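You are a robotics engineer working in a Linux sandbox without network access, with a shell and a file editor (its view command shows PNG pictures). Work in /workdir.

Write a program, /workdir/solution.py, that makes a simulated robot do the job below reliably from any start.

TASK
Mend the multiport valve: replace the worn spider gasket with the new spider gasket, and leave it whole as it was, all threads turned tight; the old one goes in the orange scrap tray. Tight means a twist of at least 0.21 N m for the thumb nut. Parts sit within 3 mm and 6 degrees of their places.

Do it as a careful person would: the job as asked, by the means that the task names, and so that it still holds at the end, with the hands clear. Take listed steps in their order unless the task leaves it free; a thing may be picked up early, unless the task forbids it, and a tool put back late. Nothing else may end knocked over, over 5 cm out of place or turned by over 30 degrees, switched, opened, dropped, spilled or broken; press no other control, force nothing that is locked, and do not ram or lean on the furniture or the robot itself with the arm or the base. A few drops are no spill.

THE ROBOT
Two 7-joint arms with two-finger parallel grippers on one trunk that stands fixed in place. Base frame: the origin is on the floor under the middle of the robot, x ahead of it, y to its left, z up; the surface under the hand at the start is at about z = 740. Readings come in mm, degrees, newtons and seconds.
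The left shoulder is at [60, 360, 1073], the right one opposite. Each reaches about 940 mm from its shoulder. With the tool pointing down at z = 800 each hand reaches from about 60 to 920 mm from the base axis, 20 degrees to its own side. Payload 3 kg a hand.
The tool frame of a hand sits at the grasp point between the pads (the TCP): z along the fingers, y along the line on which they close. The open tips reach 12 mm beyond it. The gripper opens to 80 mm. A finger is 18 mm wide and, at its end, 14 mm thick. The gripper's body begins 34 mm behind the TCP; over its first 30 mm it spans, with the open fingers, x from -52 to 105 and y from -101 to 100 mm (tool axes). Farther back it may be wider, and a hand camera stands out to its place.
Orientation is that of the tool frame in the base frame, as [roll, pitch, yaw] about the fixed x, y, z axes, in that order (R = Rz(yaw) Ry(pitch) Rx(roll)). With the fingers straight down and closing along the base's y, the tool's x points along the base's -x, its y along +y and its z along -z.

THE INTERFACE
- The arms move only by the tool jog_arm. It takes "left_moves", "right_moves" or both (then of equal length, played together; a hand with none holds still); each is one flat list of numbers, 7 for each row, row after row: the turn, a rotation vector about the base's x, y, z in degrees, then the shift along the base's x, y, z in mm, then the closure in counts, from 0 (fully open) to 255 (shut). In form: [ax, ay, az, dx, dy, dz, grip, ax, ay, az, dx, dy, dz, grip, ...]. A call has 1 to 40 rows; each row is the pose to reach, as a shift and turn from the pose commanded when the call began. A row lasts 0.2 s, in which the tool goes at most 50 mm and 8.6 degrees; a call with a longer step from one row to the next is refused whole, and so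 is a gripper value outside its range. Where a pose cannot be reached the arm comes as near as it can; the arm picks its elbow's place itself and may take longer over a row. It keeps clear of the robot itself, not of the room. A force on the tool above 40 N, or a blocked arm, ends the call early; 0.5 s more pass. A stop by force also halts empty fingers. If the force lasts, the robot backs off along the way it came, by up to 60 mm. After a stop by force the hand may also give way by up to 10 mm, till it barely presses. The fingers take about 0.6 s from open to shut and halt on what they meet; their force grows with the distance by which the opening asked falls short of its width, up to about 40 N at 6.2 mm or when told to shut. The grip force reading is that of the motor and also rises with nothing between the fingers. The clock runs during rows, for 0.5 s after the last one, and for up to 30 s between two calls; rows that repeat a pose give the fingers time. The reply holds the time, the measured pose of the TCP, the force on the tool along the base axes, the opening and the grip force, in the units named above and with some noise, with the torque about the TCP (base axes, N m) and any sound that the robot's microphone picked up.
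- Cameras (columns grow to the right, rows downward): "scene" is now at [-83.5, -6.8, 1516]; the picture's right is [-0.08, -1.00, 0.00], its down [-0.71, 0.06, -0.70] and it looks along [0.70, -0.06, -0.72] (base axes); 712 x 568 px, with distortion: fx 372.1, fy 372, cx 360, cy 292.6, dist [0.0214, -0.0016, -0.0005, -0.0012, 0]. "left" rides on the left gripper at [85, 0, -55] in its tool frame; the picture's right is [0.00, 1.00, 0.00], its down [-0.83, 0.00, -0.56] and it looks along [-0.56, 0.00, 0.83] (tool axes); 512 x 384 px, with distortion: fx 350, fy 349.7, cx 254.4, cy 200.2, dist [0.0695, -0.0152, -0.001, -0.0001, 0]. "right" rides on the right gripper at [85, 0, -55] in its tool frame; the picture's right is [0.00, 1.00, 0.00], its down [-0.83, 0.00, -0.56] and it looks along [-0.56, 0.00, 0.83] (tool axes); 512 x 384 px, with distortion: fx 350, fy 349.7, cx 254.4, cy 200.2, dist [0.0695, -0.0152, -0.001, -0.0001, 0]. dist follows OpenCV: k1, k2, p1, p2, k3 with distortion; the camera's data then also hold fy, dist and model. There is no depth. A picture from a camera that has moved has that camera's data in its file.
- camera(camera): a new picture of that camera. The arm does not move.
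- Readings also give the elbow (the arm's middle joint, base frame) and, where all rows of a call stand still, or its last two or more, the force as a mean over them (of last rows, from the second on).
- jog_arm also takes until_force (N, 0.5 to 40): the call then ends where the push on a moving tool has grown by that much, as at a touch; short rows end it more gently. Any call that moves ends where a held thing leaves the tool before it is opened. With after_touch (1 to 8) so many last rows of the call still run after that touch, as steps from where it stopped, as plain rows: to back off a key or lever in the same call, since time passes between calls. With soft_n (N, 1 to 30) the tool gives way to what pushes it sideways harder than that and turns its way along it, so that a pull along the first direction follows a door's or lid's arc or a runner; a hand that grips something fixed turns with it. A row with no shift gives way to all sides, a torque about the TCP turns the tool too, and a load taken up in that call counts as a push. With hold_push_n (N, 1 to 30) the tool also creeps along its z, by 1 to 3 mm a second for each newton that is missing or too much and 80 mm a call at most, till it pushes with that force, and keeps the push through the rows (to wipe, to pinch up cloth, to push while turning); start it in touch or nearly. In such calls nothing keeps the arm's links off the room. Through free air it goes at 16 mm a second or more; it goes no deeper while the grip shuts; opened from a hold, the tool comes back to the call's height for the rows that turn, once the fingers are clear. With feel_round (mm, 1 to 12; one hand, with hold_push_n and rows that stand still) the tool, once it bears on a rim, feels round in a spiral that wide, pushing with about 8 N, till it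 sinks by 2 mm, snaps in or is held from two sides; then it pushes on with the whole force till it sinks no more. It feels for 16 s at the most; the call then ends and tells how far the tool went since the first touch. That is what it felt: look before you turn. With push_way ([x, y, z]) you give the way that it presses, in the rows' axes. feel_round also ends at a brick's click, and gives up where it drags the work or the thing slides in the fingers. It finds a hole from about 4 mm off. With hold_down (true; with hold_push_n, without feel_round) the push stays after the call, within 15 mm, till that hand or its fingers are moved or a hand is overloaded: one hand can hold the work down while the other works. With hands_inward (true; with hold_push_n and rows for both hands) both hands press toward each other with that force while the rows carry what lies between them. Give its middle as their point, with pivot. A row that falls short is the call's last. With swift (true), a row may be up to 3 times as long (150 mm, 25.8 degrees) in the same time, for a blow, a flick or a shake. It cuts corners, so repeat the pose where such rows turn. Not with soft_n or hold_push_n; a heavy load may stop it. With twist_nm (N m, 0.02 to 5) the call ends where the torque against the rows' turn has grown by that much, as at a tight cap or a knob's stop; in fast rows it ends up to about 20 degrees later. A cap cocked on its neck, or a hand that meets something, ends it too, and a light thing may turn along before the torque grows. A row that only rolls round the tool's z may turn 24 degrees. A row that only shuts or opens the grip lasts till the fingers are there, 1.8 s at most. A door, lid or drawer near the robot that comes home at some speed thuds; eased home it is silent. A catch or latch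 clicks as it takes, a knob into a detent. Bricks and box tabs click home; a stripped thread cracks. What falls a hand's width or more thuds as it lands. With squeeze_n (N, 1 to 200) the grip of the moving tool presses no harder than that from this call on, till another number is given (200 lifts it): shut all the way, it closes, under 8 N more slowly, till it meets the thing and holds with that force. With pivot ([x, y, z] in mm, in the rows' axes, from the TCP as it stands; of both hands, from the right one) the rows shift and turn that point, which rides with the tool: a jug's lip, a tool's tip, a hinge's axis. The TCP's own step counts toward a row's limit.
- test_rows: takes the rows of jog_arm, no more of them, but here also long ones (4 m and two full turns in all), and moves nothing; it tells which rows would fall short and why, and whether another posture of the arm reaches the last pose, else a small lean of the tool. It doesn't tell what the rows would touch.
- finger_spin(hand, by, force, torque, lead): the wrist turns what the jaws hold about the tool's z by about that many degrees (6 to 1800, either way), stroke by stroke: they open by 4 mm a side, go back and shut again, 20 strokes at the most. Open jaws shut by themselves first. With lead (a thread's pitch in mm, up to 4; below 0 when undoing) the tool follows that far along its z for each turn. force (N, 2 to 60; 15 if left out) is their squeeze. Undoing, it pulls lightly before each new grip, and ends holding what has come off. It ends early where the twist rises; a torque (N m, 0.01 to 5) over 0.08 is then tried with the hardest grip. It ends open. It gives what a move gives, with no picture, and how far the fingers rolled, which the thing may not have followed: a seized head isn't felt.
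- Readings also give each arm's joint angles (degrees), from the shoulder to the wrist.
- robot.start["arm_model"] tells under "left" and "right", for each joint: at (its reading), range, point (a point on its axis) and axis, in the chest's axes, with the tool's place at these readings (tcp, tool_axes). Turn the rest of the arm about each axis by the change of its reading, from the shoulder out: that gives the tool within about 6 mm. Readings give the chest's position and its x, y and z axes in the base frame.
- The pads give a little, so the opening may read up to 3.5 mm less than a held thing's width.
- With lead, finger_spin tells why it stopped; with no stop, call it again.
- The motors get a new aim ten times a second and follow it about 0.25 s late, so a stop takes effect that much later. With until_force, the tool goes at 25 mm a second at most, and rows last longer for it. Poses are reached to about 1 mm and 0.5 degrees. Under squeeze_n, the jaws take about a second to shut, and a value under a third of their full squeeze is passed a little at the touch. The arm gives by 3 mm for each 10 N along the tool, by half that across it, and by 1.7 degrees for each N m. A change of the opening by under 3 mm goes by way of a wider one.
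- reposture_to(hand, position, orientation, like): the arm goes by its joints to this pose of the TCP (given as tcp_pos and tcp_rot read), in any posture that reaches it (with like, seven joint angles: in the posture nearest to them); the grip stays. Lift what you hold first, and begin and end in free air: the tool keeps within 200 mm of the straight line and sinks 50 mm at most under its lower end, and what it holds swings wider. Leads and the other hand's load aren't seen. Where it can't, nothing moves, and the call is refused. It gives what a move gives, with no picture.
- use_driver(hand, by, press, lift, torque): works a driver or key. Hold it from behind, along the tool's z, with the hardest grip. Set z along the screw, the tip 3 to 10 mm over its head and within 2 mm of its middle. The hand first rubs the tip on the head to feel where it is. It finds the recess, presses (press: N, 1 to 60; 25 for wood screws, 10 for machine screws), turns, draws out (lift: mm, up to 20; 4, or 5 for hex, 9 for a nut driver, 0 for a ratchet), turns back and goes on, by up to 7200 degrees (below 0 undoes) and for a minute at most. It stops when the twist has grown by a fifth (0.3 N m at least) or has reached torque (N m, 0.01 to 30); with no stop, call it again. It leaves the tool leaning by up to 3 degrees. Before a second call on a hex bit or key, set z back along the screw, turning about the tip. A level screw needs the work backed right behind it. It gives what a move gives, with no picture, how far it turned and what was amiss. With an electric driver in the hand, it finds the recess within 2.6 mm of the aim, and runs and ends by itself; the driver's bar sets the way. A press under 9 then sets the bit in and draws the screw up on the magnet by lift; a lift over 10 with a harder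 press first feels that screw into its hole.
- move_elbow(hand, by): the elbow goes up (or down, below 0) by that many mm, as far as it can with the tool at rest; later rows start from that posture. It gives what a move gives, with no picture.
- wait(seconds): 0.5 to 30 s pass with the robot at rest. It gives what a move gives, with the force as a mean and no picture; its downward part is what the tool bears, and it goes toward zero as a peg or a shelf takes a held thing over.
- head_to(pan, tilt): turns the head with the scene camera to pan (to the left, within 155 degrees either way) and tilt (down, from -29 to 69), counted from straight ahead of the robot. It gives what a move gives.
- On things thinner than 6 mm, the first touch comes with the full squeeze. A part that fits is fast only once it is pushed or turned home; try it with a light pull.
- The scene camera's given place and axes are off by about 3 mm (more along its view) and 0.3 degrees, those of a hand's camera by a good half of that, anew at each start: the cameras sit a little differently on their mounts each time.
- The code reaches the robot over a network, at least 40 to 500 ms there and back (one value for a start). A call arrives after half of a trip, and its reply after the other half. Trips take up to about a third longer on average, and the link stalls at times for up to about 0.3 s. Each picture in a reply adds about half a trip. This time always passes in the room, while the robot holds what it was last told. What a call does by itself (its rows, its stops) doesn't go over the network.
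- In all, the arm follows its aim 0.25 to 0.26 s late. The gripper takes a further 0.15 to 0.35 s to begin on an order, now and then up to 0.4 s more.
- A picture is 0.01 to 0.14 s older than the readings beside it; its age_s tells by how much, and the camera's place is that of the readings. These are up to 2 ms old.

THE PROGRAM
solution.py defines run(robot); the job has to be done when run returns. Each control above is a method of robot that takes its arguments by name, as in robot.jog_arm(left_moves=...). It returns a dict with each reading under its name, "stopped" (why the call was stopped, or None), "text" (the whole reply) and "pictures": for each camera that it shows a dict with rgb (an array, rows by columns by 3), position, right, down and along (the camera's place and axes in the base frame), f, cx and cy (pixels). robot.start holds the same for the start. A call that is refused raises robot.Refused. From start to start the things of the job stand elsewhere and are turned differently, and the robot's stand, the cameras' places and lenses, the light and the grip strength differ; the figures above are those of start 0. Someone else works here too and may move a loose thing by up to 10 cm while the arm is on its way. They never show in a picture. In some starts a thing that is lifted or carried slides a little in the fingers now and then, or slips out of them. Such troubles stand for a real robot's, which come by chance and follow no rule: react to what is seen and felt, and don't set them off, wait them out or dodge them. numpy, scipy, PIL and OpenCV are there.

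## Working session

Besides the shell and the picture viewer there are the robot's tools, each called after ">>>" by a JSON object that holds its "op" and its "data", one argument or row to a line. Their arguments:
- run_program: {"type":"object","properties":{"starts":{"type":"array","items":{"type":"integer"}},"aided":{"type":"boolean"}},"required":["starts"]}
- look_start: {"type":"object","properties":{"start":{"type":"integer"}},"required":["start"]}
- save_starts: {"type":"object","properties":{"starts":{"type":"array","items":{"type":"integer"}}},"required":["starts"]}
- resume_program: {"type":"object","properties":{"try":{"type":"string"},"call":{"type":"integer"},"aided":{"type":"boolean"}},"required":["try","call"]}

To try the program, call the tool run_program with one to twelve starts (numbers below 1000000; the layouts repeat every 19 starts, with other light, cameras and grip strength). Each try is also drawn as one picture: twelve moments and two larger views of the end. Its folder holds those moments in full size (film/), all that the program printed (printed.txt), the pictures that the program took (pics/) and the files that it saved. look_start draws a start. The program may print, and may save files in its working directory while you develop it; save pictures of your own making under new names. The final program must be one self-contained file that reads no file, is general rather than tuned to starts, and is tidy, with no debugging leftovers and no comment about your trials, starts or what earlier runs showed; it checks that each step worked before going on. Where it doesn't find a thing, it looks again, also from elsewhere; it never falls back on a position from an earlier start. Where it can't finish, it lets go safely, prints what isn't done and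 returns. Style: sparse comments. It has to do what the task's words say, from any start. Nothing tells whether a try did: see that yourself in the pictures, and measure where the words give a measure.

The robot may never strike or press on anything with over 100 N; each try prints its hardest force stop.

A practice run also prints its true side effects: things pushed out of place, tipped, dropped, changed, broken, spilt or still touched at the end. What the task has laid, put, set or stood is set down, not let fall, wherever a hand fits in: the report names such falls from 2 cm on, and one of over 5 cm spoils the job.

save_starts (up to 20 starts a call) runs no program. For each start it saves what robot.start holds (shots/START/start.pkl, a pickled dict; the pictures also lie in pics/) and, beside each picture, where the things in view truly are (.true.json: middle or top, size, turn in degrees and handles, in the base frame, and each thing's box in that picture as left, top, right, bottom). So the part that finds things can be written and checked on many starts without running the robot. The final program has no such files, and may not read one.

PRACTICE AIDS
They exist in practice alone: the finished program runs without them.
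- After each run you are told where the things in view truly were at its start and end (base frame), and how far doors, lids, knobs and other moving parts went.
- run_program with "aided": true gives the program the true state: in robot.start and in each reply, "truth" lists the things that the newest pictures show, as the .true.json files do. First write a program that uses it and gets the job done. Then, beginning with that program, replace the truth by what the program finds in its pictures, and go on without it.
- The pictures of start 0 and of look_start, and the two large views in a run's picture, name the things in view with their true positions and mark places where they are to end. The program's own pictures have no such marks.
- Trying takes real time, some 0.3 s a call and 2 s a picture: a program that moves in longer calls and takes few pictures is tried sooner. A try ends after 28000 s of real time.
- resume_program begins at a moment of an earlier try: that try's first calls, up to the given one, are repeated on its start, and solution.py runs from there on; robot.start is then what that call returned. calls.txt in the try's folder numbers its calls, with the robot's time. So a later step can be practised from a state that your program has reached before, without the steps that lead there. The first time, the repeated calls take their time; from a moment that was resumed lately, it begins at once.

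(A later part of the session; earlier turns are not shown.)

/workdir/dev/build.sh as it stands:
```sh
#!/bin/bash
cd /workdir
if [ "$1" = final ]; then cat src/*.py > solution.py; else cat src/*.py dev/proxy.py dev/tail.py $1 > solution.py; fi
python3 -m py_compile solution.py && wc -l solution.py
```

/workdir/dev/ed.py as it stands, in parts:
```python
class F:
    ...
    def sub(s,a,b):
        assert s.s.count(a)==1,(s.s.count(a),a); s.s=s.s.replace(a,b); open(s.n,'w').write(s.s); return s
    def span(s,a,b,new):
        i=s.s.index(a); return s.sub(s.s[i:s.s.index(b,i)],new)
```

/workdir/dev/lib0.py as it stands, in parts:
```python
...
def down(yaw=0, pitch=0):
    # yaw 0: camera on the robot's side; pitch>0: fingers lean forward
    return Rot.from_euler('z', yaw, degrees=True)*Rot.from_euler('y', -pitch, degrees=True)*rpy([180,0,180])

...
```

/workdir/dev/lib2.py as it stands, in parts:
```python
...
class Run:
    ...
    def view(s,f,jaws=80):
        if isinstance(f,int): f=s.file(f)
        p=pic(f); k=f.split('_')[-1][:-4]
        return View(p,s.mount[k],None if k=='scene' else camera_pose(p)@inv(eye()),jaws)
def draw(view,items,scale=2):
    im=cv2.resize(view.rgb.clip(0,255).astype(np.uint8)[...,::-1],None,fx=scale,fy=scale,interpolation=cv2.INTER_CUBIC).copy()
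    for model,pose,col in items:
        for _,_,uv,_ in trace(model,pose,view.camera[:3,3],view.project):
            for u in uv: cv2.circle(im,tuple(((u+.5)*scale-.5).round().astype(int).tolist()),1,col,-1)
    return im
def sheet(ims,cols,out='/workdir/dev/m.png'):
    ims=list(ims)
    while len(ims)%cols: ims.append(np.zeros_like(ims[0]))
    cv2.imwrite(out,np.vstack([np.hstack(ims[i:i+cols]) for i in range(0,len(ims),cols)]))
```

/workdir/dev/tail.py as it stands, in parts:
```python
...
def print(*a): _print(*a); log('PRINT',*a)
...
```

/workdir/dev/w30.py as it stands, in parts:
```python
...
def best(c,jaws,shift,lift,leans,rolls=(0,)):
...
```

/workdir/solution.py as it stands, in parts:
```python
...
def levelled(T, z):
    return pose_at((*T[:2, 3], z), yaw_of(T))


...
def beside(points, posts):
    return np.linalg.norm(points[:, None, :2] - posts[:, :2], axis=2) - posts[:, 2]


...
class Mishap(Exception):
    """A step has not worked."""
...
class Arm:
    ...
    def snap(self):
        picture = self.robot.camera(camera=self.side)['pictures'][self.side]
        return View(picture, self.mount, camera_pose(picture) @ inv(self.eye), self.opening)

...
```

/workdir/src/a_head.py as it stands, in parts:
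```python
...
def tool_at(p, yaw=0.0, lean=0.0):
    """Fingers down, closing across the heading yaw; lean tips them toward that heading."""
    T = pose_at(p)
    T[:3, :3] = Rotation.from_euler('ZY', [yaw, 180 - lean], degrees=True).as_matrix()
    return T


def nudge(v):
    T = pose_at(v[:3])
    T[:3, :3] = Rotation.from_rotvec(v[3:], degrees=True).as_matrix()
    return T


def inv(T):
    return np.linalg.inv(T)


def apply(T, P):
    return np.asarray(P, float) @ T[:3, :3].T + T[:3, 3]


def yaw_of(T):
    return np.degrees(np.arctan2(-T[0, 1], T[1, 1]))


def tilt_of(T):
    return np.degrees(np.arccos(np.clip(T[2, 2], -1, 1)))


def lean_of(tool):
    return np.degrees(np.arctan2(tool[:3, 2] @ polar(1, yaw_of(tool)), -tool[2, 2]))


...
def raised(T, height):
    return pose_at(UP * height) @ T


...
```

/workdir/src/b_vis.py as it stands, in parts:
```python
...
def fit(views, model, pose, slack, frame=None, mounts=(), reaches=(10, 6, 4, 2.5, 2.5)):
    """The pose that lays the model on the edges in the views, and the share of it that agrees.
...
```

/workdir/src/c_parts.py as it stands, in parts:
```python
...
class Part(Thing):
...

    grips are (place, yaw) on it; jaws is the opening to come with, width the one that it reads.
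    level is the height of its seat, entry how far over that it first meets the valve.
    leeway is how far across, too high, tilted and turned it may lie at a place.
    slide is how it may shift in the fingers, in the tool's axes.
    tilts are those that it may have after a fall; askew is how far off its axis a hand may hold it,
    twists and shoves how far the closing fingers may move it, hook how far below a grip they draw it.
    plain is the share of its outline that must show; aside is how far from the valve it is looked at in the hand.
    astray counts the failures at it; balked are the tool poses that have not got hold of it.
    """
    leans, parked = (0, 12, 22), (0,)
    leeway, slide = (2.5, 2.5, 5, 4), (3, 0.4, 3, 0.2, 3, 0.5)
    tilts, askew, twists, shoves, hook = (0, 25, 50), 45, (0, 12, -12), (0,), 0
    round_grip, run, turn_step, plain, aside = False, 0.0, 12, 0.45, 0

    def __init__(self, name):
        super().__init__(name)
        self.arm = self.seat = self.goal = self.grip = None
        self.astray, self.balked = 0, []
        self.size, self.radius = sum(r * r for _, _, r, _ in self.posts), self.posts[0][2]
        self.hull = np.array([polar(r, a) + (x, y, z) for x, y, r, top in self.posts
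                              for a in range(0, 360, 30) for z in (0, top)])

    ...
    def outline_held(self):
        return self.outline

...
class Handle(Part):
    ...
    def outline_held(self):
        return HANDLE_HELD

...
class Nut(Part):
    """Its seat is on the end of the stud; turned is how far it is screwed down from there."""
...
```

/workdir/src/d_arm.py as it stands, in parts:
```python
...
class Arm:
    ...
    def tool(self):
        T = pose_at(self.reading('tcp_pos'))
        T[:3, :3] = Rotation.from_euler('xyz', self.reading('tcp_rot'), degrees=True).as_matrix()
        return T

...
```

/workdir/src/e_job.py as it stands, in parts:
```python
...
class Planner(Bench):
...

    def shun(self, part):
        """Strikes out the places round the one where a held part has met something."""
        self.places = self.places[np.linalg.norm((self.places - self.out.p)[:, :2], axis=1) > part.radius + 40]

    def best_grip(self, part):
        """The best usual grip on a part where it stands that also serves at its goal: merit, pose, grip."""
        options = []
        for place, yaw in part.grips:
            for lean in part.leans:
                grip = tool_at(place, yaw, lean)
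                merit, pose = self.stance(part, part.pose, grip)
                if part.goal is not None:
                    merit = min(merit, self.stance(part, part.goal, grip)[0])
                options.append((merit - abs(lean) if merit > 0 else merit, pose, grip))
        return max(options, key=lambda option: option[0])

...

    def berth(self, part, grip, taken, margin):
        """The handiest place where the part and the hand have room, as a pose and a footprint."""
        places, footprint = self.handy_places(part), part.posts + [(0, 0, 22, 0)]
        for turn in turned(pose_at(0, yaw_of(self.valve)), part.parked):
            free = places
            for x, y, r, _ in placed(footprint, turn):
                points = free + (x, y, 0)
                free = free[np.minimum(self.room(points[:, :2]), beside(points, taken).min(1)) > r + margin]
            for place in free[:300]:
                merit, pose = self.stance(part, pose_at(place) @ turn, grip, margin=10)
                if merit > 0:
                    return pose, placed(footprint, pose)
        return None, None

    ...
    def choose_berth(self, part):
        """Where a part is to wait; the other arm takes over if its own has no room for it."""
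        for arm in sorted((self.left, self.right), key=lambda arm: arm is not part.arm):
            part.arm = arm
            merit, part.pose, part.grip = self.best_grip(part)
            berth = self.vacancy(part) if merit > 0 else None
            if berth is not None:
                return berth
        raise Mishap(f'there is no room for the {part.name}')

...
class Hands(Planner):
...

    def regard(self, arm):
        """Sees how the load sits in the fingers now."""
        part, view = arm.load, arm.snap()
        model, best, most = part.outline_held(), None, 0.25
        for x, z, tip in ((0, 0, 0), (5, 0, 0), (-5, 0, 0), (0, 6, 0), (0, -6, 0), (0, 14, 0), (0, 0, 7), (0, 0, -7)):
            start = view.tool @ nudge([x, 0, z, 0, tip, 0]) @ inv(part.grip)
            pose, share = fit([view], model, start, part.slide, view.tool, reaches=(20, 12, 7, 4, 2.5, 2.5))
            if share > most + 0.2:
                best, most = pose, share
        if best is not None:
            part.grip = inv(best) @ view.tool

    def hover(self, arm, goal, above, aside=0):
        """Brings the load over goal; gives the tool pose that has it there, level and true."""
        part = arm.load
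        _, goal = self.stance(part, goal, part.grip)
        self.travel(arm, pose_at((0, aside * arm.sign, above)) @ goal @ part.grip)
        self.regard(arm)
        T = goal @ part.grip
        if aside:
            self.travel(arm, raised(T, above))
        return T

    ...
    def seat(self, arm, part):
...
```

View /workdir/dev/m.png

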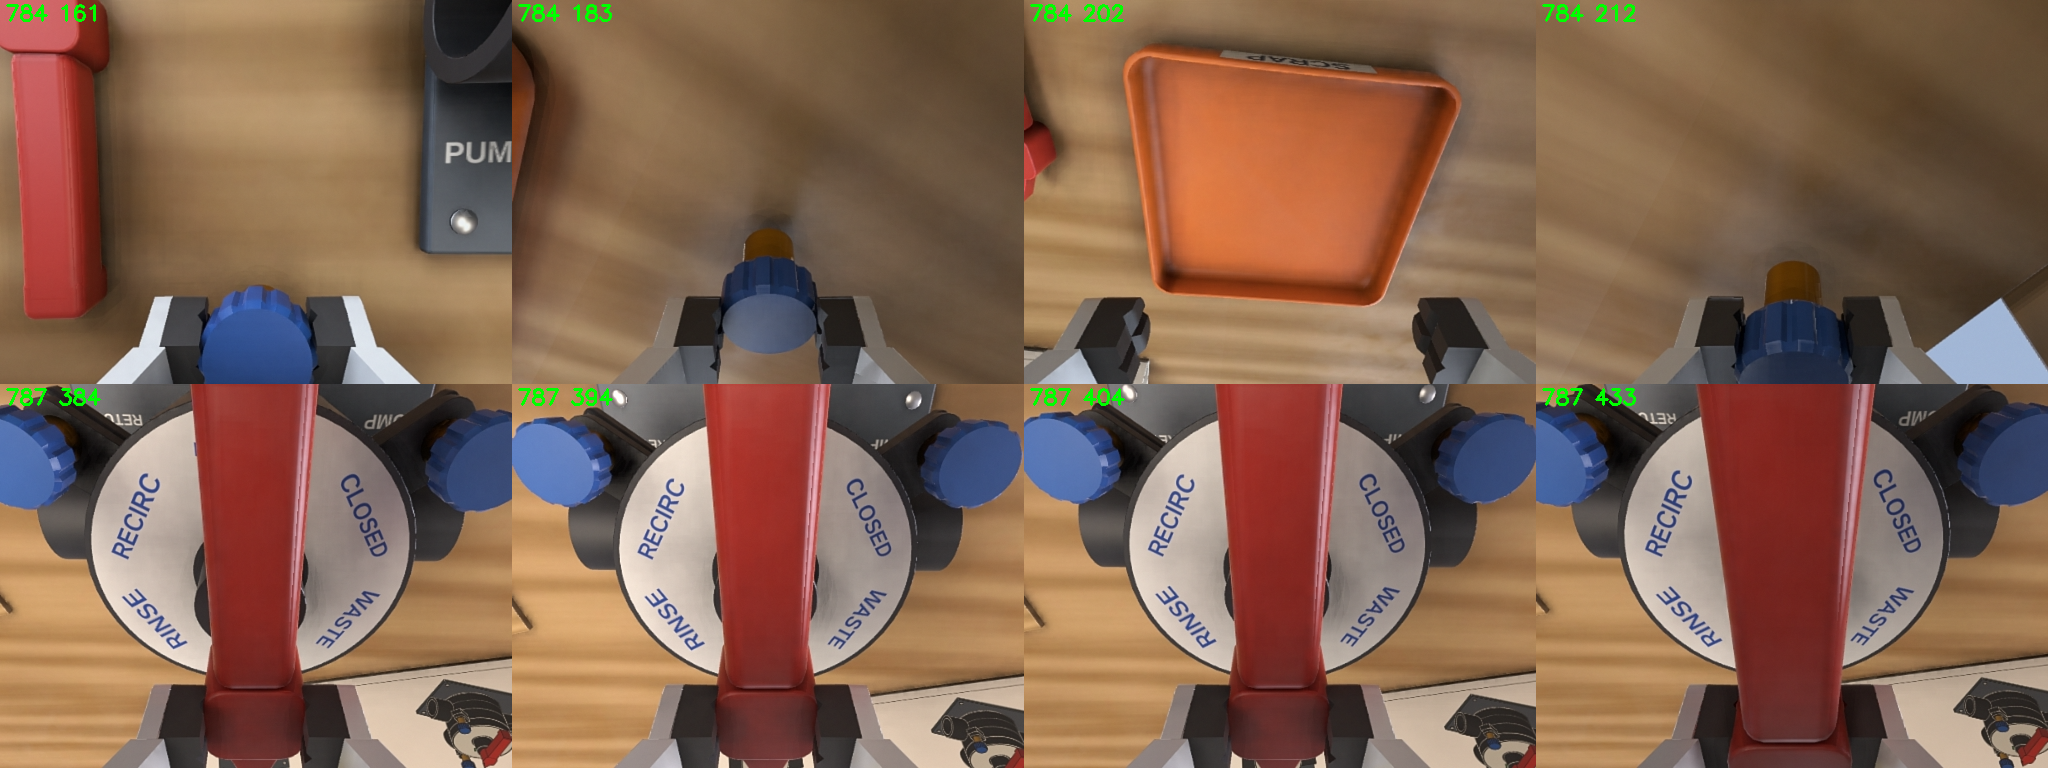

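```bash
cd /workdir; grep -h "regard" runs/04[4-7]*/log.txt | head -3 | cut -c1-250; cat > dev/w60.py <<'E'
exec(open('/workdir/dev/lib2.py').read())
def tries(view,part,starts):
    model=part.outline_held(); out=[]
    for x,z,tip in starts:
        start=view.tool@nudge([x,0,z,0,tip,0])@inv(part.grip)
        pose,share=fit([view],model,start,part.slide,view.tool,reaches=(20,12,7,4,2.5,2.5))
        d=inv(view.tool)@pose@part.grip
        out.append((share,pose)); print('   ',(x,z,tip),round(share,2),d[:3,3],Rotation.from_matrix(d[:3,:3]).as_rotvec(degrees=True))
    return out
S=((0,0,0),(5,0,0),(-5,0,0),(0,6,0),(0,-6,0),(0,14,0),(0,0,7),(0,0,-7),(0,18,0),(0,22,0),(0,26,0))
ims=[]
for run,n,part in (('049_start784',183,Nut('n')),('049_start784',212,Nut('n')),('049_start787',384,Handle('h')),('049_start787',394,Handle('h')),('049_start787',404,Handle('h')),('049_start787',433,Handle('h'))):
    v=Run(run).view(n,part.width); part.grip=tool_at(*part.grips[0]); print(run,n,'tool',v.tool[:3,3],round(lean_of(v.tool),1))
    o=tries(v,part,S); best=max(o,key=lambda a:a[0])
    ims.append(draw(v,[(part.outline_held(),best[1],(0,255,0))]))
sheet(ims,3)
E
python3 dev/w60.py
```

```text
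-- regard handle slide [ 1.44 -0.59 -0.03] [-0.02  0.23 -0.12] q [0.97 0.97 0.97 0.97 0.97 0.97 0.97 0.97]  | est-true [-0.95 -1.05  1.14] dyaw 0.1 true [663.0, -351.0, 777.0] yaw 0.0 tilt 0
-- regard thumb nut 1 slide [ 0.   -1.09  1.26] [ 0.14  0.15 -0.  ] q [0.94 0.94 0.94 0.94 0.94 0.96 0.95 0.94]  | est-true [ 0.77 -0.8   0.73] dyaw 14.7 true [780.0, -301.0, 780.0] yaw 225.0 tilt 1
-- regard thumb nut 2 slide [ 1.22  0.06 -1.96] [-0.06 -1.08 -0.  ] q [0.92 0.92 0.94 0.95 0.92 0.94 0.92 0.91]  | est-true [ 0.72 -0.44  1.06] dyaw 13.9 true [639.0, 69.0, 783.0] yaw 226.0 tilt 1
049_start784 183 tool [740.3 610.9 789.6] 0.4
    (0, 0, 0) 0.17 [3.8 0.  3.9] [ 0.  1. -0.]
    (5, 0, 0) 0.59 [ 7.8 -0.   7.6] [-0.  -2.9 -0. ]
    (-5, 0, 0) 0.19 [-9.  -0.  -4.9] [ 0.  -1.1  0. ]
    (0, 6, 0) 0.79 [ 2.2  0.1 14. ] [ 0.  -1.1  0. ]
    (0, -6, 0) 0.19 [ -3.4  -0.1 -10.2] [ 0.  -0.1  0. ]
    (0, 14, 0) 0.81 [ 1.1  0.  15.3] [-0.  -0.9 -0. ]
    (0, 0, 7) 0.2 [2.3 0.  3.8] [0.  5.9 0. ]
    (0, 0, -7) 0.09 [-4.8  0.  -5.3] [-0.  -8.7  0. ]
    (0, 18, 0) 0.86 [ 0.3  0.  16.2] [-0.  -0.6 -0. ]
    (0, 22, 0) 0.89 [-1.2  0.1 17.9] [-0.  -0.1 -0. ]
    (0, 26, 0) 0.85 [-2.9  0.2 19.9] [-0.   0.4  0. ]
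049_start784 212 tool [729.7 740.4 790.1] -0.1
    (0, 0, 0) 0.96 [-1.2  0.2  1.3] [-0.  -0.1 -0. ]
    (5, 0, 0) 0.96 [-0.2  0.1  0.5] [ 0.  -0.5  0. ]
    (-5, 0, 0) 0.96 [-1.7  0.2  1.8] [-0.   0.1 -0. ]
    (0, 6, 0) 0.96 [-1.8  0.2  1.9] [-0.   0.1  0. ]
    (0, -6, 0) 0.96 [-0.1  0.1  0.3] [ 0.  -0.5  0. ]
    (0, 14, 0) 0.98 [-2.7  0.2  2.8] [-0.   0.5  0. ]
    (0, 0, 7) 0.96 [-1.5  0.2  1.7] [-0.   0.2 -0. ]
    (0, 0, -7) 0.95 [-0.7  0.2  0.9] [-0.  -0.4  0. ]
    (0, 18, 0) 0.0 [ 0. -0. 18.] [-0. -0. -0.]
    (0, 22, 0) 0.0 [ 0. -0. 22.] [-0. -0. -0.]
    (0, 26, 0) 0.0 [ 0. -0. 26.] [-0. -0. -0.]
049_start787 384 tool [677.5  -8.2 930.2] 0.0
    (0, 0, 0) 0.88 [ 0.9 -0.1 10.6] [ 0.  -5.8 -0.1]
    (5, 0, 0) 0.88 [ 1.2 -0.1 10.3] [ 0.  -6.1 -0.1]
    (-5, 0, 0) 0.71 [-16.7  -0.    0.6] [ -0.  -12.5  -0.1]
    (0, 6, 0) 0.88 [ 0.5 -0.1 11.1] [ 0.  -5.2 -0.1]
    (0, -6, 0) 0.62 [-0.5 -0.1  9.3] [-0.  -6.9 -0.1]
    (0, 14, 0) 0.88 [-0.3 -0.1 12.1] [ 0.  -4.2 -0.1]
    (0, 0, 7) 0.5 [-16.5  -0.1   0.9] [  0.  -11.1  -0.1]
    (0, 0, -7) 0.82 [ 1.6 -0.1  9.5] [ 0.  -7.  -0.1]
    (0, 18, 0) 0.84 [-1.  -0.2 13. ] [ 0.  -3.3 -0. ]
    (0, 22, 0) 0.87 [-1.4 -0.1 13.6] [ 0.  -2.7 -0.1]
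    (0, 26, 0) 0.89 [-2.  -0.2 14.3] [ 0. -2. -0.]
049_start787 394 tool [680.8  -9.6 940.4] -5.9
    (0, 0, 0) 0.86 [ 0.7 -0.1 10.8] [ 0.  -5.6 -0.1]
    (5, 0, 0) 0.85 [ 1.2 -0.1 10.2] [ 0.  -6.2 -0.1]
    (-5, 0, 0) 0.71 [-16.7  -0.1   0.6] [ -0.  -12.7  -0.1]
    (0, 6, 0) 0.88 [ 0.2 -0.1 11.5] [ 0.  -4.8 -0.1]
    (0, -6, 0) 0.84 [ 1.4 -0.1 10. ] [ 0.  -6.5 -0.1]
    (0, 14, 0) 0.86 [-1.1 -0.1 13.1] [ 0.  -3.3 -0.1]
    (0, 0, 7) 0.54 [-6.4  1.  -0.8] [-0.   1.9  1.5]
    (0, 0, -7) 0.84 [ 1.5 -0.1  9.8] [ 0.  -6.7 -0.1]
    (0, 18, 0) 0.87 [-1.4 -0.1 13.5] [ 0.  -2.9 -0.1]
    (0, 22, 0) 0.87 [-1.8 -0.1 14. ] [ 0.  -2.4 -0.1]
    (0, 26, 0) 0.91 [-2.3 -0.1 14.7] [ 0.  -1.7 -0.1]
049_start787 404 tool [682.1  -9.4 939.5] -5.4
    (0, 0, 0) 0.86 [ 0.8 -0.1 10.7] [ 0.  -5.8 -0.1]
    (5, 0, 0) 0.85 [ 1.2 -0.1 10.2] [ 0.  -6.3 -0.1]
    (-5, 0, 0) 0.58 [-16.4   0.    0.6] [ -0.  -12.1  -0. ]
    (0, 6, 0) 0.89 [ 0.  -0.  11.7] [ 0.  -4.7 -0.1]
    (0, -6, 0) 0.28 [-0.6  0.7 -0.3] [ 0.  -4.5  0.9]
    (0, 14, 0) 0.86 [-1.1 -0.1 13.1] [ 0.  -3.3 -0.1]
    (0, 0, 7) 0.43 [-6.4  1.  -0.9] [-0.1  1.4  1.5]
    (0, 0, -7) 0.84 [ 1.3 -0.1 10. ] [ 0.  -6.5 -0.1]
    (0, 18, 0) 0.86 [-1.3 -0.1 13.4] [ 0. -3. -0.]
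    (0, 22, 0) 0.87 [-1.6 -0.1 13.8] [ 0.  -2.7 -0.1]
    (0, 26, 0) 0.93 [-2.2 -0.1 14.5] [ 0.  -2.  -0.1]
049_start787 433 tool [678.8  -7.2 930.7] 0.0
    (0, 0, 0) 1.0 [-0.4 -0.1 -0.8] [-0.  -0.  -0.5]
    (5, 0, 0) 0.99 [-0.1 -0.1 -1.1] [-0.  -0.3 -0.5]
    (-5, 0, 0) 1.0 [-0.6 -0.1 -0.6] [-0.   0.2 -0.5]
    (0, 6, 0) 1.0 [-0.6 -0.1 -0.5] [-0.   0.3 -0.5]
    (0, -6, 0) 0.97 [-0.  -0.1 -1.1] [-0.  -0.4 -0.5]
    (0, 14, 0) 1.0 [-1.2 -0.1 -0. ] [-0.   0.7 -0.5]
    (0, 0, 7) 1.0 [-0.7 -0.1 -0.5] [ 0.   0.3 -0.5]
    (0, 0, -7) 0.99 [ 0.  -0.1 -1.2] [-0.  -0.4 -0.5]
    (0, 18, 0) 0.62 [-1.  -1.   4.3] [ 0.1 -0.5 -0.9]
    (0, 22, 0) 0.86 [-8.5 -0.9  4.1] [ 0.  -0.5 -0.9]
    (0, 26, 0) 0.85 [-9.2 -0.9  4.8] [ 0.1  0.1 -0.8]
```

```bash
cd /workdir; python3 - <<'E'
import glob,re
import numpy as np
n=0
for f in sorted(glob.glob('runs/0[2-4]*/log.txt')):
    for l in open(f):
        if l.startswith('-- regard'):
            v=re.findall(r'\[([^\]]*)\]',l)
            try: a=np.array(v[0].split(),float); b=np.array(v[1].split(),float)
            except Exception: continue
            n+=1
            if np.hypot(a[0],a[2])>4.5 or abs(b[1])>4: print(f[5:17],l[10:].strip()[:230])
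print(n)
E
grep -n "regard" -A14 dev/tail.py | head -40
```

```text
021_start0/l thumb nut 1 slide [ 2.03 -0.36 15.65] [ 0.04 -1.25  0.  ] q [0.08 0.53 0.05 0.8  0.03 0.81 0.05 0.08]  | est-true [-1.18 -0.4   3.05] dyaw 14.8 true [772.0, -303.0, 789.0] yaw 225.0 tilt 0
021_start12/ thumb nut 1 slide [-4.16  0.13  2.06] [ 0.   -0.31 -0.  ] q [0.54 0.57 0.6  0.6  0.52 0.   0.58 0.6 ]  | est-true [-1.74 -0.04 -3.05] dyaw -12.1 true [669.0, -207.0, 809.0] yaw 102.0 tilt 1
022_start13/ thumb nut 2 slide [-5.19  0.32  2.54] [-0.02  0.35 -0.  ] q [0.85 0.82 0.98 0.96 0.82 0.91 0.98 0.84]  | est-true [ 2.22  4.12 -3.56] dyaw 13.2 true [670.0, 121.0, 810.0] yaw -13.0 tilt 0
022_start5/l new gasket slide [ 2.19 -0.02 -2.73] [-0.03 -4.29  0.25] q [0.46 0.49 0.47 0.25 0.47 0.22 0.44 0.48]  | est-true [-0.53 -1.55  6.01] dyaw -0.5 true [780.0, 39.0, 856.0] yaw 72.0 tilt 0
027_start117 cover slide [0.25 0.43 6.82] [ 0.01 -0.17  1.83] q [0.79 0.79 0.28 0.79 0.25 0.79 0.79 0.68]
027_start122 thumb nut 3 slide [ 0.35 -0.26  7.2 ] [ 0.04 -0.78  0.  ] q [0.93 0.93 0.94 0.93 0.22 0.91 0.94 0.93]
027_start122 worn gasket slide [-1.1  -0.23 -0.11] [-0.01  4.38  0.22] q [0.85 0.85 0.85 0.86 0.84 0.12 0.86 0.85]
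027_start126 cover slide [ 0.13  0.09 11.88] [-0.1  -0.2  -0.01] q [0.81 0.81 0.81 0.81 0.81 0.81 0.81 0.81]
027_start129 cover slide [ 0.44 -0.22  7.13] [-0.1  -0.21  3.39] q [0.83 0.83 0.83 0.83 0.83 0.83 0.81 0.84]
028_start304 thumb nut 2 slide [0.09 0.43 5.46] [ 0.01 -2.02 -0.  ] q [0.94 0.94 0.28 0.93 0.2  0.93 0.93 0.94]  | est-true [-0.5   1.9   3.25] dyaw 12.3 true [631.0, -31.0, 877.0] yaw 168.0 tilt 1
028_start304 thumb nut 2 slide [-1.54  0.32  6.89] [ 0.06 -1.79 -0.  ] q [0.9  0.85 0.93 0.93 0.84 0.   0.9  0.89]  | est-true [-0.43  0.45  1.96] dyaw 13.0 true [631.0, -33.0, 884.0] yaw 197.0 tilt 0
028_start305 thumb nut 1 slide [1.29 0.69 8.35] [-0.01 -1.17 -0.  ] q [0.89 0.83 0.92 0.92 0.13 0.94 0.9  0.89]  | est-true [-1.27  0.71  2.54] dyaw 8.0 true [773.0, -59.0, 879.0] yaw -68.0 tilt 0
028_start306 handle slide [ 1.73  0.51 19.05] [-0.02  0.36  0.58] q [0.2  0.14 0.17 0.55 0.03 0.89 0.3  0.23]  | est-true [0.05 1.09 0.37] dyaw -0.5 true [664.0, 94.0, 783.0] yaw -45.0 tilt 0
028_start310 handle slide [-0.32  0.34 10.9 ] [-0.01 -1.04  0.23] q [0.86 0.88 0.6  0.98 0.85 0.97 0.95 0.88]  | est-true [-1.13  0.11  1.84] dyaw 0.2 true [723.0, 225.0, 790.0] yaw 0.0 tilt 1
028_start316 thumb nut 1 slide [ 3.97 -0.01  3.94] [-0.   -0.01 -0.  ] q [0.5  0.48 0.56 0.63 0.67 0.67 0.52 0.52]  | est-true [ 5.09  0.4  19.97] dyaw 1.9 true [681.0, -222.0, 786.0] yaw 58.0 tilt 1
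028_start317 handle slide [-3.48 -0.56 22.01] [  0.02 -13.87   0.07] q [0.28 0.73 0.29 0.75 0.31 0.99 0.3  0.3 ]  | est-true [ 0.86 -1.16  1.82] dyaw -0.4 true [681.0, -460.0, 770.0] yaw 90.0 tilt 16
028_start318 thumb nut 1 slide [-0.04  0.48 17.04] [-0.03 -0.22 -0.  ] q [0.13 0.57 0.1  0.77 0.12 0.86 0.15 0.12]  | est-true [1.31 1.2  0.56] dyaw -15.0 true [829.0, -400.0, 789.0] yaw 255.0 tilt 0
029_start412 thumb nut 1 slide [-5.17 -0.23  0.21] [-0.   -0.17  0.  ] q [0.42 0.12 0.52 0.11 0.39 0.1  0.5  0.42]
030_start498 cover slide [-0.48 -0.49  4.76] [ 0.02 -0.23 -1.04] q [0.88 0.31 0.88 0.88 0.88 0.88 0.87 0.88]  | est-true [-0.45 -0.33  0.3 ] dyaw 0.2 true [796.0, -110.0, 919.0] yaw 1.0 tilt 0
030_start499 handle slide [-4.85 -0.47  1.64] [-0.02  0.64 -0.47] q [0.95 0.85 0.98 0.69 0.71 0.97 0.97 0.87]  | est-true [ 2.62 -0.42 -1.08] dyaw 0.4 true [716.0, 720.0, 778.0] yaw 0.0 tilt 0
030_start499 new gasket slide [ 0.25 -0.45  0.74] [0.1  4.85 0.29] q [0.62 0.62 0.62 0.62 0.31 0.15 0.62 0.62]  | est-true [ 0.55 -0.84  0.28] dyaw -0.5 true [778.0, -131.0, 853.0] yaw 72.0 tilt 5
030_start504 handle slide [ 4.09  0.31 13.29] [-0.   -2.18  0.09] q [0.62 0.92 0.61 0.7  0.46 0.95 0.65 0.45]  | est-true [-2.52  0.5   2.7 ] dyaw -0.2 true [642.0, -701.0, 759.0] yaw 0.0 tilt 1
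032_start612 rotor slide [-0.07 -0.49  5.04] [ 0.08 -0.37 -0.16] q [0.7  0.68 0.69 0.71 0.7  0.69 0.7  0.65]
032_start613 handle slide [-3.63 -0.39  2.78] [-0.03 -0.4  -0.32] q [0.97 0.94 0.96 0.96 0.99 0.96 0.97 0.97]
032_start614 worn gasket slide [ 0.59 -0.21 -0.97] [-0.02  4.6   0.17] q [0.81 0.3  0.8  0.27 0.82 0.17 0.82 0.81]
032_start621 cover slide [ 1.72 -0.46  4.39] [ 0.65 -0.07  1.51] q [0.6  0.6  0.07 0.6  0.35 0.25 0.23 0.34]
032_start621 handle slide [ 3.13 -0.47 12.37] [-0.01 -2.97 -0.16] q [0.6  0.86 0.5  0.86 0.25 0.87 0.6  0.52]
032_start621 handle slide [ 1.18 -0.66 14.42] [-0.   -2.47  0.03] q [0.82 0.83 0.82 0.82 0.83 0.8  0.8  0.82]
032_start623 cover slide [-0.03 -0.32  6.32] [-0.03 -0.28  3.53] q [0.84 0.37 0.84 0.84 0.7  0.84 0.84 0.84]
040_start703 new gasket slide [21.84 30.43 -3.46] [  8.48   6.16 107.75] q [0.32 0.16 0.33 0.15 0.31 0.09 0.33 0.09]  | est-true [ 0.5   0.36 -0.8 ] dyaw 0.1 true [680.0, -281.0, 857.0] yaw 216.0 tilt 4
040_start703 new gasket slide [57.41 18.02  0.12] [ 0.07 -0.39 35.81] q [0.83 0.84 0.83 0.84 0.83 0.13 0.73 0.82]  | est-true [ 0.08 -1.44  0.95] dyaw 0.3 true [681.0, -281.0, 854.0] yaw 144.0 tilt 0
040_start703 new gasket slide [ 56.62 -18.96   0.38] [ -0.86   2.54 -35.76] q [0.44 0.44 0.43 0.41 0.4  0.13 0.45 0.43]  | est-true [ 0.67 -0.58 -0.74] dyaw -0.3 true [679.0, -280.0, 856.0] yaw 144.0 tilt 3
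040_start703 new gasket slide [-23.08  30.14   2.62] [ 6.1   8.57 72.06] q [0.46 0.2  0.52 0.14 0.52 0.1  0.24 0.22]  | est-true [-0.5  -1.45 -0.4 ] dyaw 0.1 true [681.0, -280.0, 856.0] yaw 72.0 tilt 1
040_start707 handle slide [ 3.41 -0.71  4.62] [-0.04 -7.11  0.31] q [0.97 0.98 0.72 0.91 0.8  0.8  0.85 0.98]  | est-true [ 0.87 -2.26  0.94] dyaw -0.4 true [669.0, -318.0, 767.0] yaw 90.0 tilt 7
040_start707 new gasket slide [-0.  0.  0.] [ 0.  9. -0.] q [0.4  0.27 0.44 0.39 0.19 0.11 0.4  0.39]  | est-true [-2.22 -1.3  -0.06] dyaw 0.0 true [781.0, -280.0, 856.0] yaw 0.0 tilt 4
041_start708 handle slide [-4.15 -0.55  2.04] [-0.03 -0.5  -0.47] q [0.91 0.87 0.91 0.5  0.8  0.59 0.91 0.81]  | est-true [ 4.39 -0.41 -2.12] dyaw 0.4 true [713.0, 722.0, 777.0] yaw 0.0 tilt 1
041_start708 thumb nut 1 slide [ 4.15 -0.15  4.38] [-0.   -0.14 -0.  ] q [0.54 0.52 0.57 0.57 0.62 0.63 0.38 0.58]  | est-true [ 3.35 -0.23 13.47] dyaw -14.0 true [679.0, -110.0, 765.0] yaw 164.0 tilt 1
042_start704 handle slide [-0.45  0.06  7.65] [ 0.01 -5.6   0.04] q [0.76 0.9  0.6  0.86 0.88 0.9  0.8  0.87]  | est-true [-0.39  3.71  0.52] dyaw -0.1 true [592.0, -617.0, 765.0] yaw 90.0 tilt 7
042_start710 handle slide [-8.36 -0.98  5.04] [-0.04 -2.19 -1.08] q [0.99 0.91 1.   0.75 0.9  0.74 0.96 0.71]  | est-true [ 7.57 -1.58 -5.28] dyaw 0.9 true [665.0, 710.0, 777.0] yaw 0.0 tilt 0
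043_start710 handle slide [-8.19 -0.72  4.07] [-0.03 -2.13 -0.9 ] q [0.97 0.97 1.   0.75 0.97 0.75 1.   0.8 ]  | est-true [ 7.67 -0.88 -5.21] dyaw 1.0 true [665.0, 710.0, 777.0] yaw 0.0 tilt 0
047_start707 handle slide [-11.85  -0.33   2.01] [ -0.   -11.18  -0.12] q [0.76 0.62 0.72 0.56 0.74 0.51 0.38 0.76]  | est-true [-0.09 24.14  6.42] dyaw 0.4 true [670.0, -329.0, 762.0] yaw 90.0 tilt 9
047_start710 handle slide [-7.94 -0.64  3.98] [-0.03 -2.4  -0.73] q [0.93 0.91 1.   0.75 0.91 0.75 0.99 0.76]  | est-true [ 7.21 -0.97 -5.18] dyaw 0.6 true [664.0, 710.0, 777.0] yaw 0.0 tilt 1
1167
32:def _regard(s,r,arm):
33-    t=arm.load; nom=t.nominal; D=inv(t.grip)@nom
34:    log('-- regard',t.name,'slide',D[:3,3],Rotation.from_matrix(D[:3,:3]).as_rotvec(degrees=True),'q',np.round(_q[-8:],2),_tell(s.robot,t,arm.tool@inv(t.grip)))
35:_wrap(Job,'regard',_regard)
36-_wrap(Job,'choose_grip',lambda s,r,t: setattr(t,'nominal',t.grip))
37-_wrap(Job,'sink',lambda s,r,arm,t,T: log('-- sink',t.name,r,'off',arm.tool[:3,3]-T[:3,3]))
38-_wrap(Job,'spot',lambda s,r,v,t,g: log('-- spot',t.name,show(r),'q',np.round(_q[-4:],2)))
39-_wrap(Part,'lies_at',lambda s,r,g: log('-- lies_at',s.name,r,show(inv(g)@s.pose),'q',round(_q[-1],2),_tell(_robot[0],s)))
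40-_fit=fit; _q=[0]; _robot=[]
41-def fit(*a,**k):
42-    r=_fit(*a,**k); _q.append(r[1]); return r
43-_ff=fit_freely
44-def fit_freely(views,part,pose):
45-    r=_ff(views,part,pose)
46-    if len(views)>1: log('   pair',part.middle(r[0]),f'tilt {tilt_of(r[0]):.0f} q {r[1]:.2f}')
47-    return r
48-_si=sightings
49-def sightings(*a):
```

```bash
cd /workdir; cp -r src old/src_048; cat dev/ed.py; grep -n "regard" -B3 runs/028_start316/log.txt | head -12 | cut -c1-200; grep -n "def _tell" -A14 dev/tail.py; grep -n "self.places" src/*.py
```

```text
class F:
    def __init__(s,n): s.n='/workdir/'+n; s.s=open(s.n).read()
    def sub(s,a,b):
        assert s.s.count(a)==1,(s.s.count(a),a); s.s=s.s.replace(a,b); open(s.n,'w').write(s.s); return s
    def span(s,a,b,new):
        i=s.s.index(a); return s.sub(s.s[i:s.s.index(b,i)],new)
44-== set_down
45-#33 107.0 jog right_m=30 p[660.0 140.7 803.7] r[179.8 -0.1 -90.1] F[-0.3 0.5 -0.4] Mz-0.03 w25.5 g38.4 j7 -41.7
46-#34 107.0 cam camera=right
47:-- regard handle slide [-1.03 -0.34  1.32] [-0.    0.41  0.16] q [1.   1.   1.   1.   1.   0.99 1.   1.  ]  | est-true [ 0.17 -0.3   0.2 ] dyaw -0.3 true [660.0, 106.0, 800.0] yaw 90.0 tilt 0
--
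92-== set_down
93-#55 174.2 jog right_m=9 p[659.4 140.7 805.4] r[179.7 -0.1 -90.0] F[0.0 -0.4 -1.0] Mz-0.02 w25.5 g37.8 j7 -41.5
94-#56 174.2 cam camera=right
95:-- regard handle slide [ 0.79 -0.37  0.84] [-0.02  1.37  0.3 ] q [1.   1.   1.   1.   1.   0.97 1.   1.  ]  | est-true [ 0.56 -0.15 -0.01] dyaw -0.3 true [659.0, 104.0, 803.0] yaw 90.0 tilt 0
--
149-== set_down
150-#101 336.1 jog right_m=28 p[680.7 -221.6 814.4] r[-180.0 -29.9 -0.1] F[-0.2 -1.2 -0.8] Mz-0.03 w27.7 g37.7 j7 -93.3
3:def _tell(robot,part,pose=None):
4-    key={'thumb':'thumb nut','worn':'worn','new':'new spider','scrap':'orange'}.get(part.name.split()[0],part.name)
5-    pose=part.pose if pose is None else pose
6-    c=[o for o in robot.truth if key in o['name'] and 'centre' in o]
7-    if not c or pose is None: return ''
8-    off={'handle':(-36,0,12),'cover':(16,0,23.5),'rotor':(0,0,42),'thumb':(0,0,17),'scrap':(0,0,12.5)}.get(part.name.split()[0],(0,0,3.5))
9-    e=apply(pose,off); o=min(c,key=lambda o:np.linalg.norm(e-o['centre']))
10-    return f" | est-true {e-o['centre']} dyaw {wrap(yaw_of(pose)-o['yaw']-90,part.symmetry):.1f} true {o['centre']} yaw {o['yaw']+90} tilt {o['tilt']}"
11-def _wrap(cls,name,after=None):
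12-    f=getattr(cls,name)
13-    @functools.wraps(f)
14-    def g(self,*a,**k):
15-        names=[x.name for x in a if isinstance(x,Thing)]
16-        if after is None: log('==',name,*names)
17-        try: r=f(self,*a,**k)
src/e_job.py:14:        self.places = self.brink = self.room = None
src/e_job.py:235:        self.places = np.dstack([x, y, 0 * x])[roomy] + centre
src/e_job.py:264:        self.places = self.places[np.linalg.norm((self.places - self.out.p)[:, :2], axis=1) > part.radius + 40]
src/e_job.py:285:        reach = np.linalg.norm((self.places - part.arm.shoulder)[:, :2], axis=1)
src/e_job.py:286:        cost = np.linalg.norm(self.places - part.seat[:3, 3], axis=1)
src/e_job.py:287:        cost += 3 * (reach - 730).clip(0) + 4 * (150 - self.brink(self.places[:, :2])).clip(0)
src/e_job.py:288:        return self.places[[i for i in np.argsort(cost) if reach[i] < 785]]
src/e_job.py:416:        places, options = self.places, []
```

```bash
cd /workdir; cat > dev/w61.py <<'E'
exec(open('/workdir/dev/lib2.py').read())
import re,random
cv2.setNumThreads(1)
K={'handle':Handle,'cover':Cover,'rotor':Rotor,'thumb':Nut,'worn':Gasket,'new':Gasket}
OFF={'handle':(-36,0,12),'cover':(16,0,23.5),'rotor':(0,0,42),'thumb':(0,0,17)}
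R=(20,12,7,4,2.5,2.5)
def both(view,part):
    model,best,most=part.outline_held(),None,.25
    held=view.tool@inv(part.grip)
    for x,z,tip in ((0,0,0),(5,0,0),(-5,0,0),(0,6,0),(0,-6,0),(0,14,0),(0,0,7),(0,0,-7)):
        pose,share=fit([view],model,view.tool@nudge([x,0,z,0,tip,0])@inv(part.grip),part.slide,view.tool,reaches=R)
        if share>most+.2: best,most=pose,share
    if best is None: best=held
    frame=tool_at(view.tool[:3,3],yaw_of(view.tool)); slack=np.multiply(part.slide,(.4,1,4,1,.5,1))
    pose,share=max((fit([view],model,raised(held,-d),slack,frame,reaches=R[1:]) for d in (8,14,20)),key=lambda m:m[1])
    return held,best,most,pose,share
cases=[];plain=[]
for f in sorted(glob.glob('/workdir/runs/0[2-4]*/log.txt')):
    name=f.split('/')[-2]
    if int(name[:3])<27: continue
    k=0;last=None;odd=False
    for l in open(f):
        if re.match(r'#\d+ \S+ cam',l): k+=1
        if l.startswith('== pick_up') or l.startswith('** '): odd=True
        if l.startswith('== reach_for'): odd=False; last=None
        if l.startswith('-- regard'):
            key=l.split()[2]
            if last==key or odd: continue
            last=key
            v=re.findall(r'\[([^\]]*)\]',l)
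            try: a=np.array(v[0].split(),float)
            except Exception: continue
            true=np.array(eval(v[4])) if len(v)>4 else None
            (cases if np.hypot(a[0],a[2])>4.5 else plain).append((name,k,key,true))
random.seed(1); random.shuffle(plain)
todo=cases+[('049_start784',-183,'thumb',None),('049_start787',-384,'handle',None)] if sys.argv[1]=='a' else plain[:260]
n=0
for name,k,key,true in todo:
    try: r=Run(name)
    except Exception as e: continue
    part=K[key](key); v=r.view(r.files[2+k] if k>0 else -k,part.width); o=[]
    for g in part.grips:
        part.grip=tool_at(*g,lean_of(v.tool)); o.append(both(v,part))
    held,best,most,pose,share=max(o,key=lambda a:a[2]); off=OFF.get(key,(0,0,3.5)); n+=1
    drop=held[2,3]-pose[2,3]; take=drop>6 and share>max(most-.05,.45)
    if sys.argv[1]=='a' or (drop>5 and share>most-.15):
        print(name,key,'lean',round(lean_of(v.tool)),f'old q {most:.2f} drop {held[2,3]-best[2,3]:.1f} tilt {tilt_of(best):.1f}','' if true is None else apply(best,off)-true,f'| new q {share:.2f} drop {drop:.1f} tilt {tilt_of(pose):.1f}','' if true is None else apply(pose,off)-true,'TAKE' if take else '',flush=True)
print(n,'done')
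E
(OMP_NUM_THREADS=1 timeout 300 python3 dev/w61.py a > /tmp/a.txt 2>&1 &  OMP_NUM_THREADS=1 timeout 300 python3 dev/w61.py b > /tmp/b.txt 2>&1; wait); cat /tmp/a.txt; echo; cat /tmp/b.txt
```

```text
032_start612 rotor lean 0 old q 0.70 drop 5.5 tilt 0.0  | new q 0.70 drop 5.5 tilt 0.0  
032_start613 handle lean 0 old q 0.97 drop 3.5 tilt 1.1  | new q 0.97 drop 2.8 tilt 1.7  
032_start621 cover lean 22 old q 0.59 drop 5.6 tilt 0.0  | new q 0.59 drop 5.6 tilt 0.0  
032_start621 handle lean 0 old q 0.87 drop 14.3 tilt 1.8  | new q 0.86 drop 16.1 tilt 0.0  TAKE
032_start623 cover lean 0 old q 0.84 drop 7.1 tilt 0.0  | new q 0.68 drop 7.1 tilt 0.0  
040_start707 handle lean 1 old q 0.97 drop 4.9 tilt 7.8 [ 0.3 -3.2  0.8] | new q 0.74 drop 9.9 tilt 1.4 [ 0.2 -0.3 -0.2] 
041_start708 handle lean 0 old q 0.91 drop 3.4 tilt 0.2 [ 4.8 -0.5 -2.4] | new q 0.67 drop 7.3 tilt 1.0 [ 0.9 -1.4 -6.7] 
041_start708 thumb lean -30 old q 0.50 drop 1.9 tilt 0.0 [ 3.3 -0.7 13.9] | new q 0.70 drop 24.1 tilt 0.0 [-2.  -0.9 -8.3] TAKE
042_start704 handle lean 0 old q 0.76 drop 8.7 tilt 5.7 [0.6 2.6 0.2] | new q 0.83 drop 12.7 tilt 1.0 [ 0.6  2.4 -0.8] TAKE
042_start710 handle lean 0 old q 0.96 drop 5.7 tilt 2.1 [ 7.3 -1.5 -5.2] | new q 0.76 drop 8.0 tilt 0.0 [-0.8 -1.5 -6.2] 
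043_start710 handle lean 1 old q 1.00 drop 5.4 tilt 2.0 [ 7.7 -1.1 -5.5] | new q 0.76 drop 7.3 tilt 0.0 [-0.8 -1.2 -6.4] 
047_start707 handle lean 0 old q 0.73 drop 2.0 tilt 11.9 [-0.3 23.3  6.4] | new q 0.45 drop 13.9 tilt 0.9 [-0.3 10.7  1.6] 
047_start710 handle lean 0 old q 1.00 drop 5.1 tilt 2.5 [ 6.8 -0.9 -5.5] | new q 0.76 drop 7.2 tilt 0.5 [-1.1 -0.9 -6.4] 
049_start784 thumb lean 0 old q 0.81 drop 15.3 tilt 1.2  | new q 0.87 drop 16.4 tilt 0.8  TAKE
049_start787 handle lean 0 old q 0.88 drop 10.5 tilt 5.8  | new q 0.88 drop 13.3 tilt 2.7  TAKE
15 done

040_start708 thumb lean -30 old q 0.65 drop 1.5 tilt 0.0 [1.7 0.1 6.2] | new q 0.62 drop 8.2 tilt 0.0 [-0.3  0.  -0.6] TAKE
124 done
```

```bash
cd /workdir; python3 - <<'E'
import sys; sys.path.insert(0,'dev')
from ed import F
f=F('src/e_job.py')
f.span('    def regard(self, arm):','    def hover(','''    def regard(self, arm):
        """Sees how the load sits in the fingers now; a long slide goes nearly straight down."""
        part, view = arm.load, arm.snap()
        model, held, reaches = part.outline_held(), view.tool @ inv(part.grip), (20, 12, 7, 4, 2.5, 2.5)
        best, most = held, 0.25
        for x, z, tip in ((0, 0, 0), (5, 0, 0), (-5, 0, 0), (0, 6, 0), (0, -6, 0), (0, 14, 0), (0, 0, 7), (0, 0, -7)):
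            start = view.tool @ nudge([x, 0, z, 0, tip, 0]) @ inv(part.grip)
            pose, share = fit([view], model, start, part.slide, view.tool, reaches=reaches)
            if share > most + 0.2:
                best, most = pose, share
        plumb, slack = levelled(view.tool, view.tool[2, 3]), np.multiply(part.slide, (0.4, 1, 4, 1, 0.5, 1))
        slid = [fit([view], model, raised(held, -drop), slack, plumb, reaches=reaches[1:]) for drop in (8, 14, 20)]
        pose, share = max(slid, key=lambda match: match[1])
        if pose[2, 3] < held[2, 3] - 6 and share > max(most - 0.05, 0.45):
            best = pose
        part.grip = inv(best) @ view.tool

''')
f.span('    def shun(self, part):','    def best_grip(','''    def shun(self, part):
        """Keeps a held part from the places round the one where it has met something."""
        part.shunned.append((*self.out.p[:2], part.radius + 40))

    def places_for(self, part):
        return self.places[(beside(self.places, np.reshape(part.shunned, (-1, 3))) > 0).all(1)]

''')
f.span('        reach = np.linalg.norm((self.places - part.arm.shoulder)','    def berth(','''        places = self.places_for(part)
        reach = np.linalg.norm((places - part.arm.shoulder)[:, :2], axis=1)
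        cost = np.linalg.norm(places - part.seat[:3, 3], axis=1)
        cost += 3 * (reach - 730).clip(0) + 4 * (150 - self.brink(places[:, :2])).clip(0)
        return places[[i for i in np.argsort(cost) if reach[i] < 785]]

''')
f.sub('        places, options = self.places, []','        places, options = self.places_for(part), []')
f.sub("        raise Mishap(f'there is no room for the {part.name}')","        part.shunned = []\n        raise Mishap(f'there is no room for the {part.name}')")
c=F('src/c_parts.py')
c.sub('self.astray, self.balked = 0, []','self.astray, self.balked, self.shunned = 0, [], []')
c.sub('''    astray counts the failures at it; balked are the tool poses that have not got hold of it.
''','''    astray counts the failures at it; balked are the tool poses that have not got hold of it,
    shunned the circles on the table in which it has not come down.
''')
E
dev/build.sh final; awk 'length>120' solution.py; diff old/solution_048.py solution.py | grep -c '^[<>]'
sed -i "s/todo=cases.*/todo=plain[260::2] if sys.argv[1]=='c' else plain[261::2]/" dev/w61.py
(OMP_NUM_THREADS=1 timeout 200 python3 dev/w61.py c > /tmp/a.txt 2>&1 &  OMP_NUM_THREADS=1 timeout 200 python3 dev/w61.py b > /tmp/b.txt 2>&1; wait); cat /tmp/a.txt; echo; cat /tmp/b.txt; ls runs/047_start707/*.pkl | head -30 | tr '\n' ' '
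```

```text
1745 solution.py
39
046_start708 thumb lean -30 old q 0.69 drop 1.5 tilt 0.4 [ 1.8 -0.1  5.5] | new q 0.68 drop 6.3 tilt 0.0 [ 0.4 -0.1  0.8] TAKE
46 done

46 done
runs/047_start707/cal.pkl runs/047_start707/state102.pkl runs/047_start707/state123.pkl runs/047_start707/state27.pkl runs/047_start707/state37.pkl runs/047_start707/state80.pkl 
```

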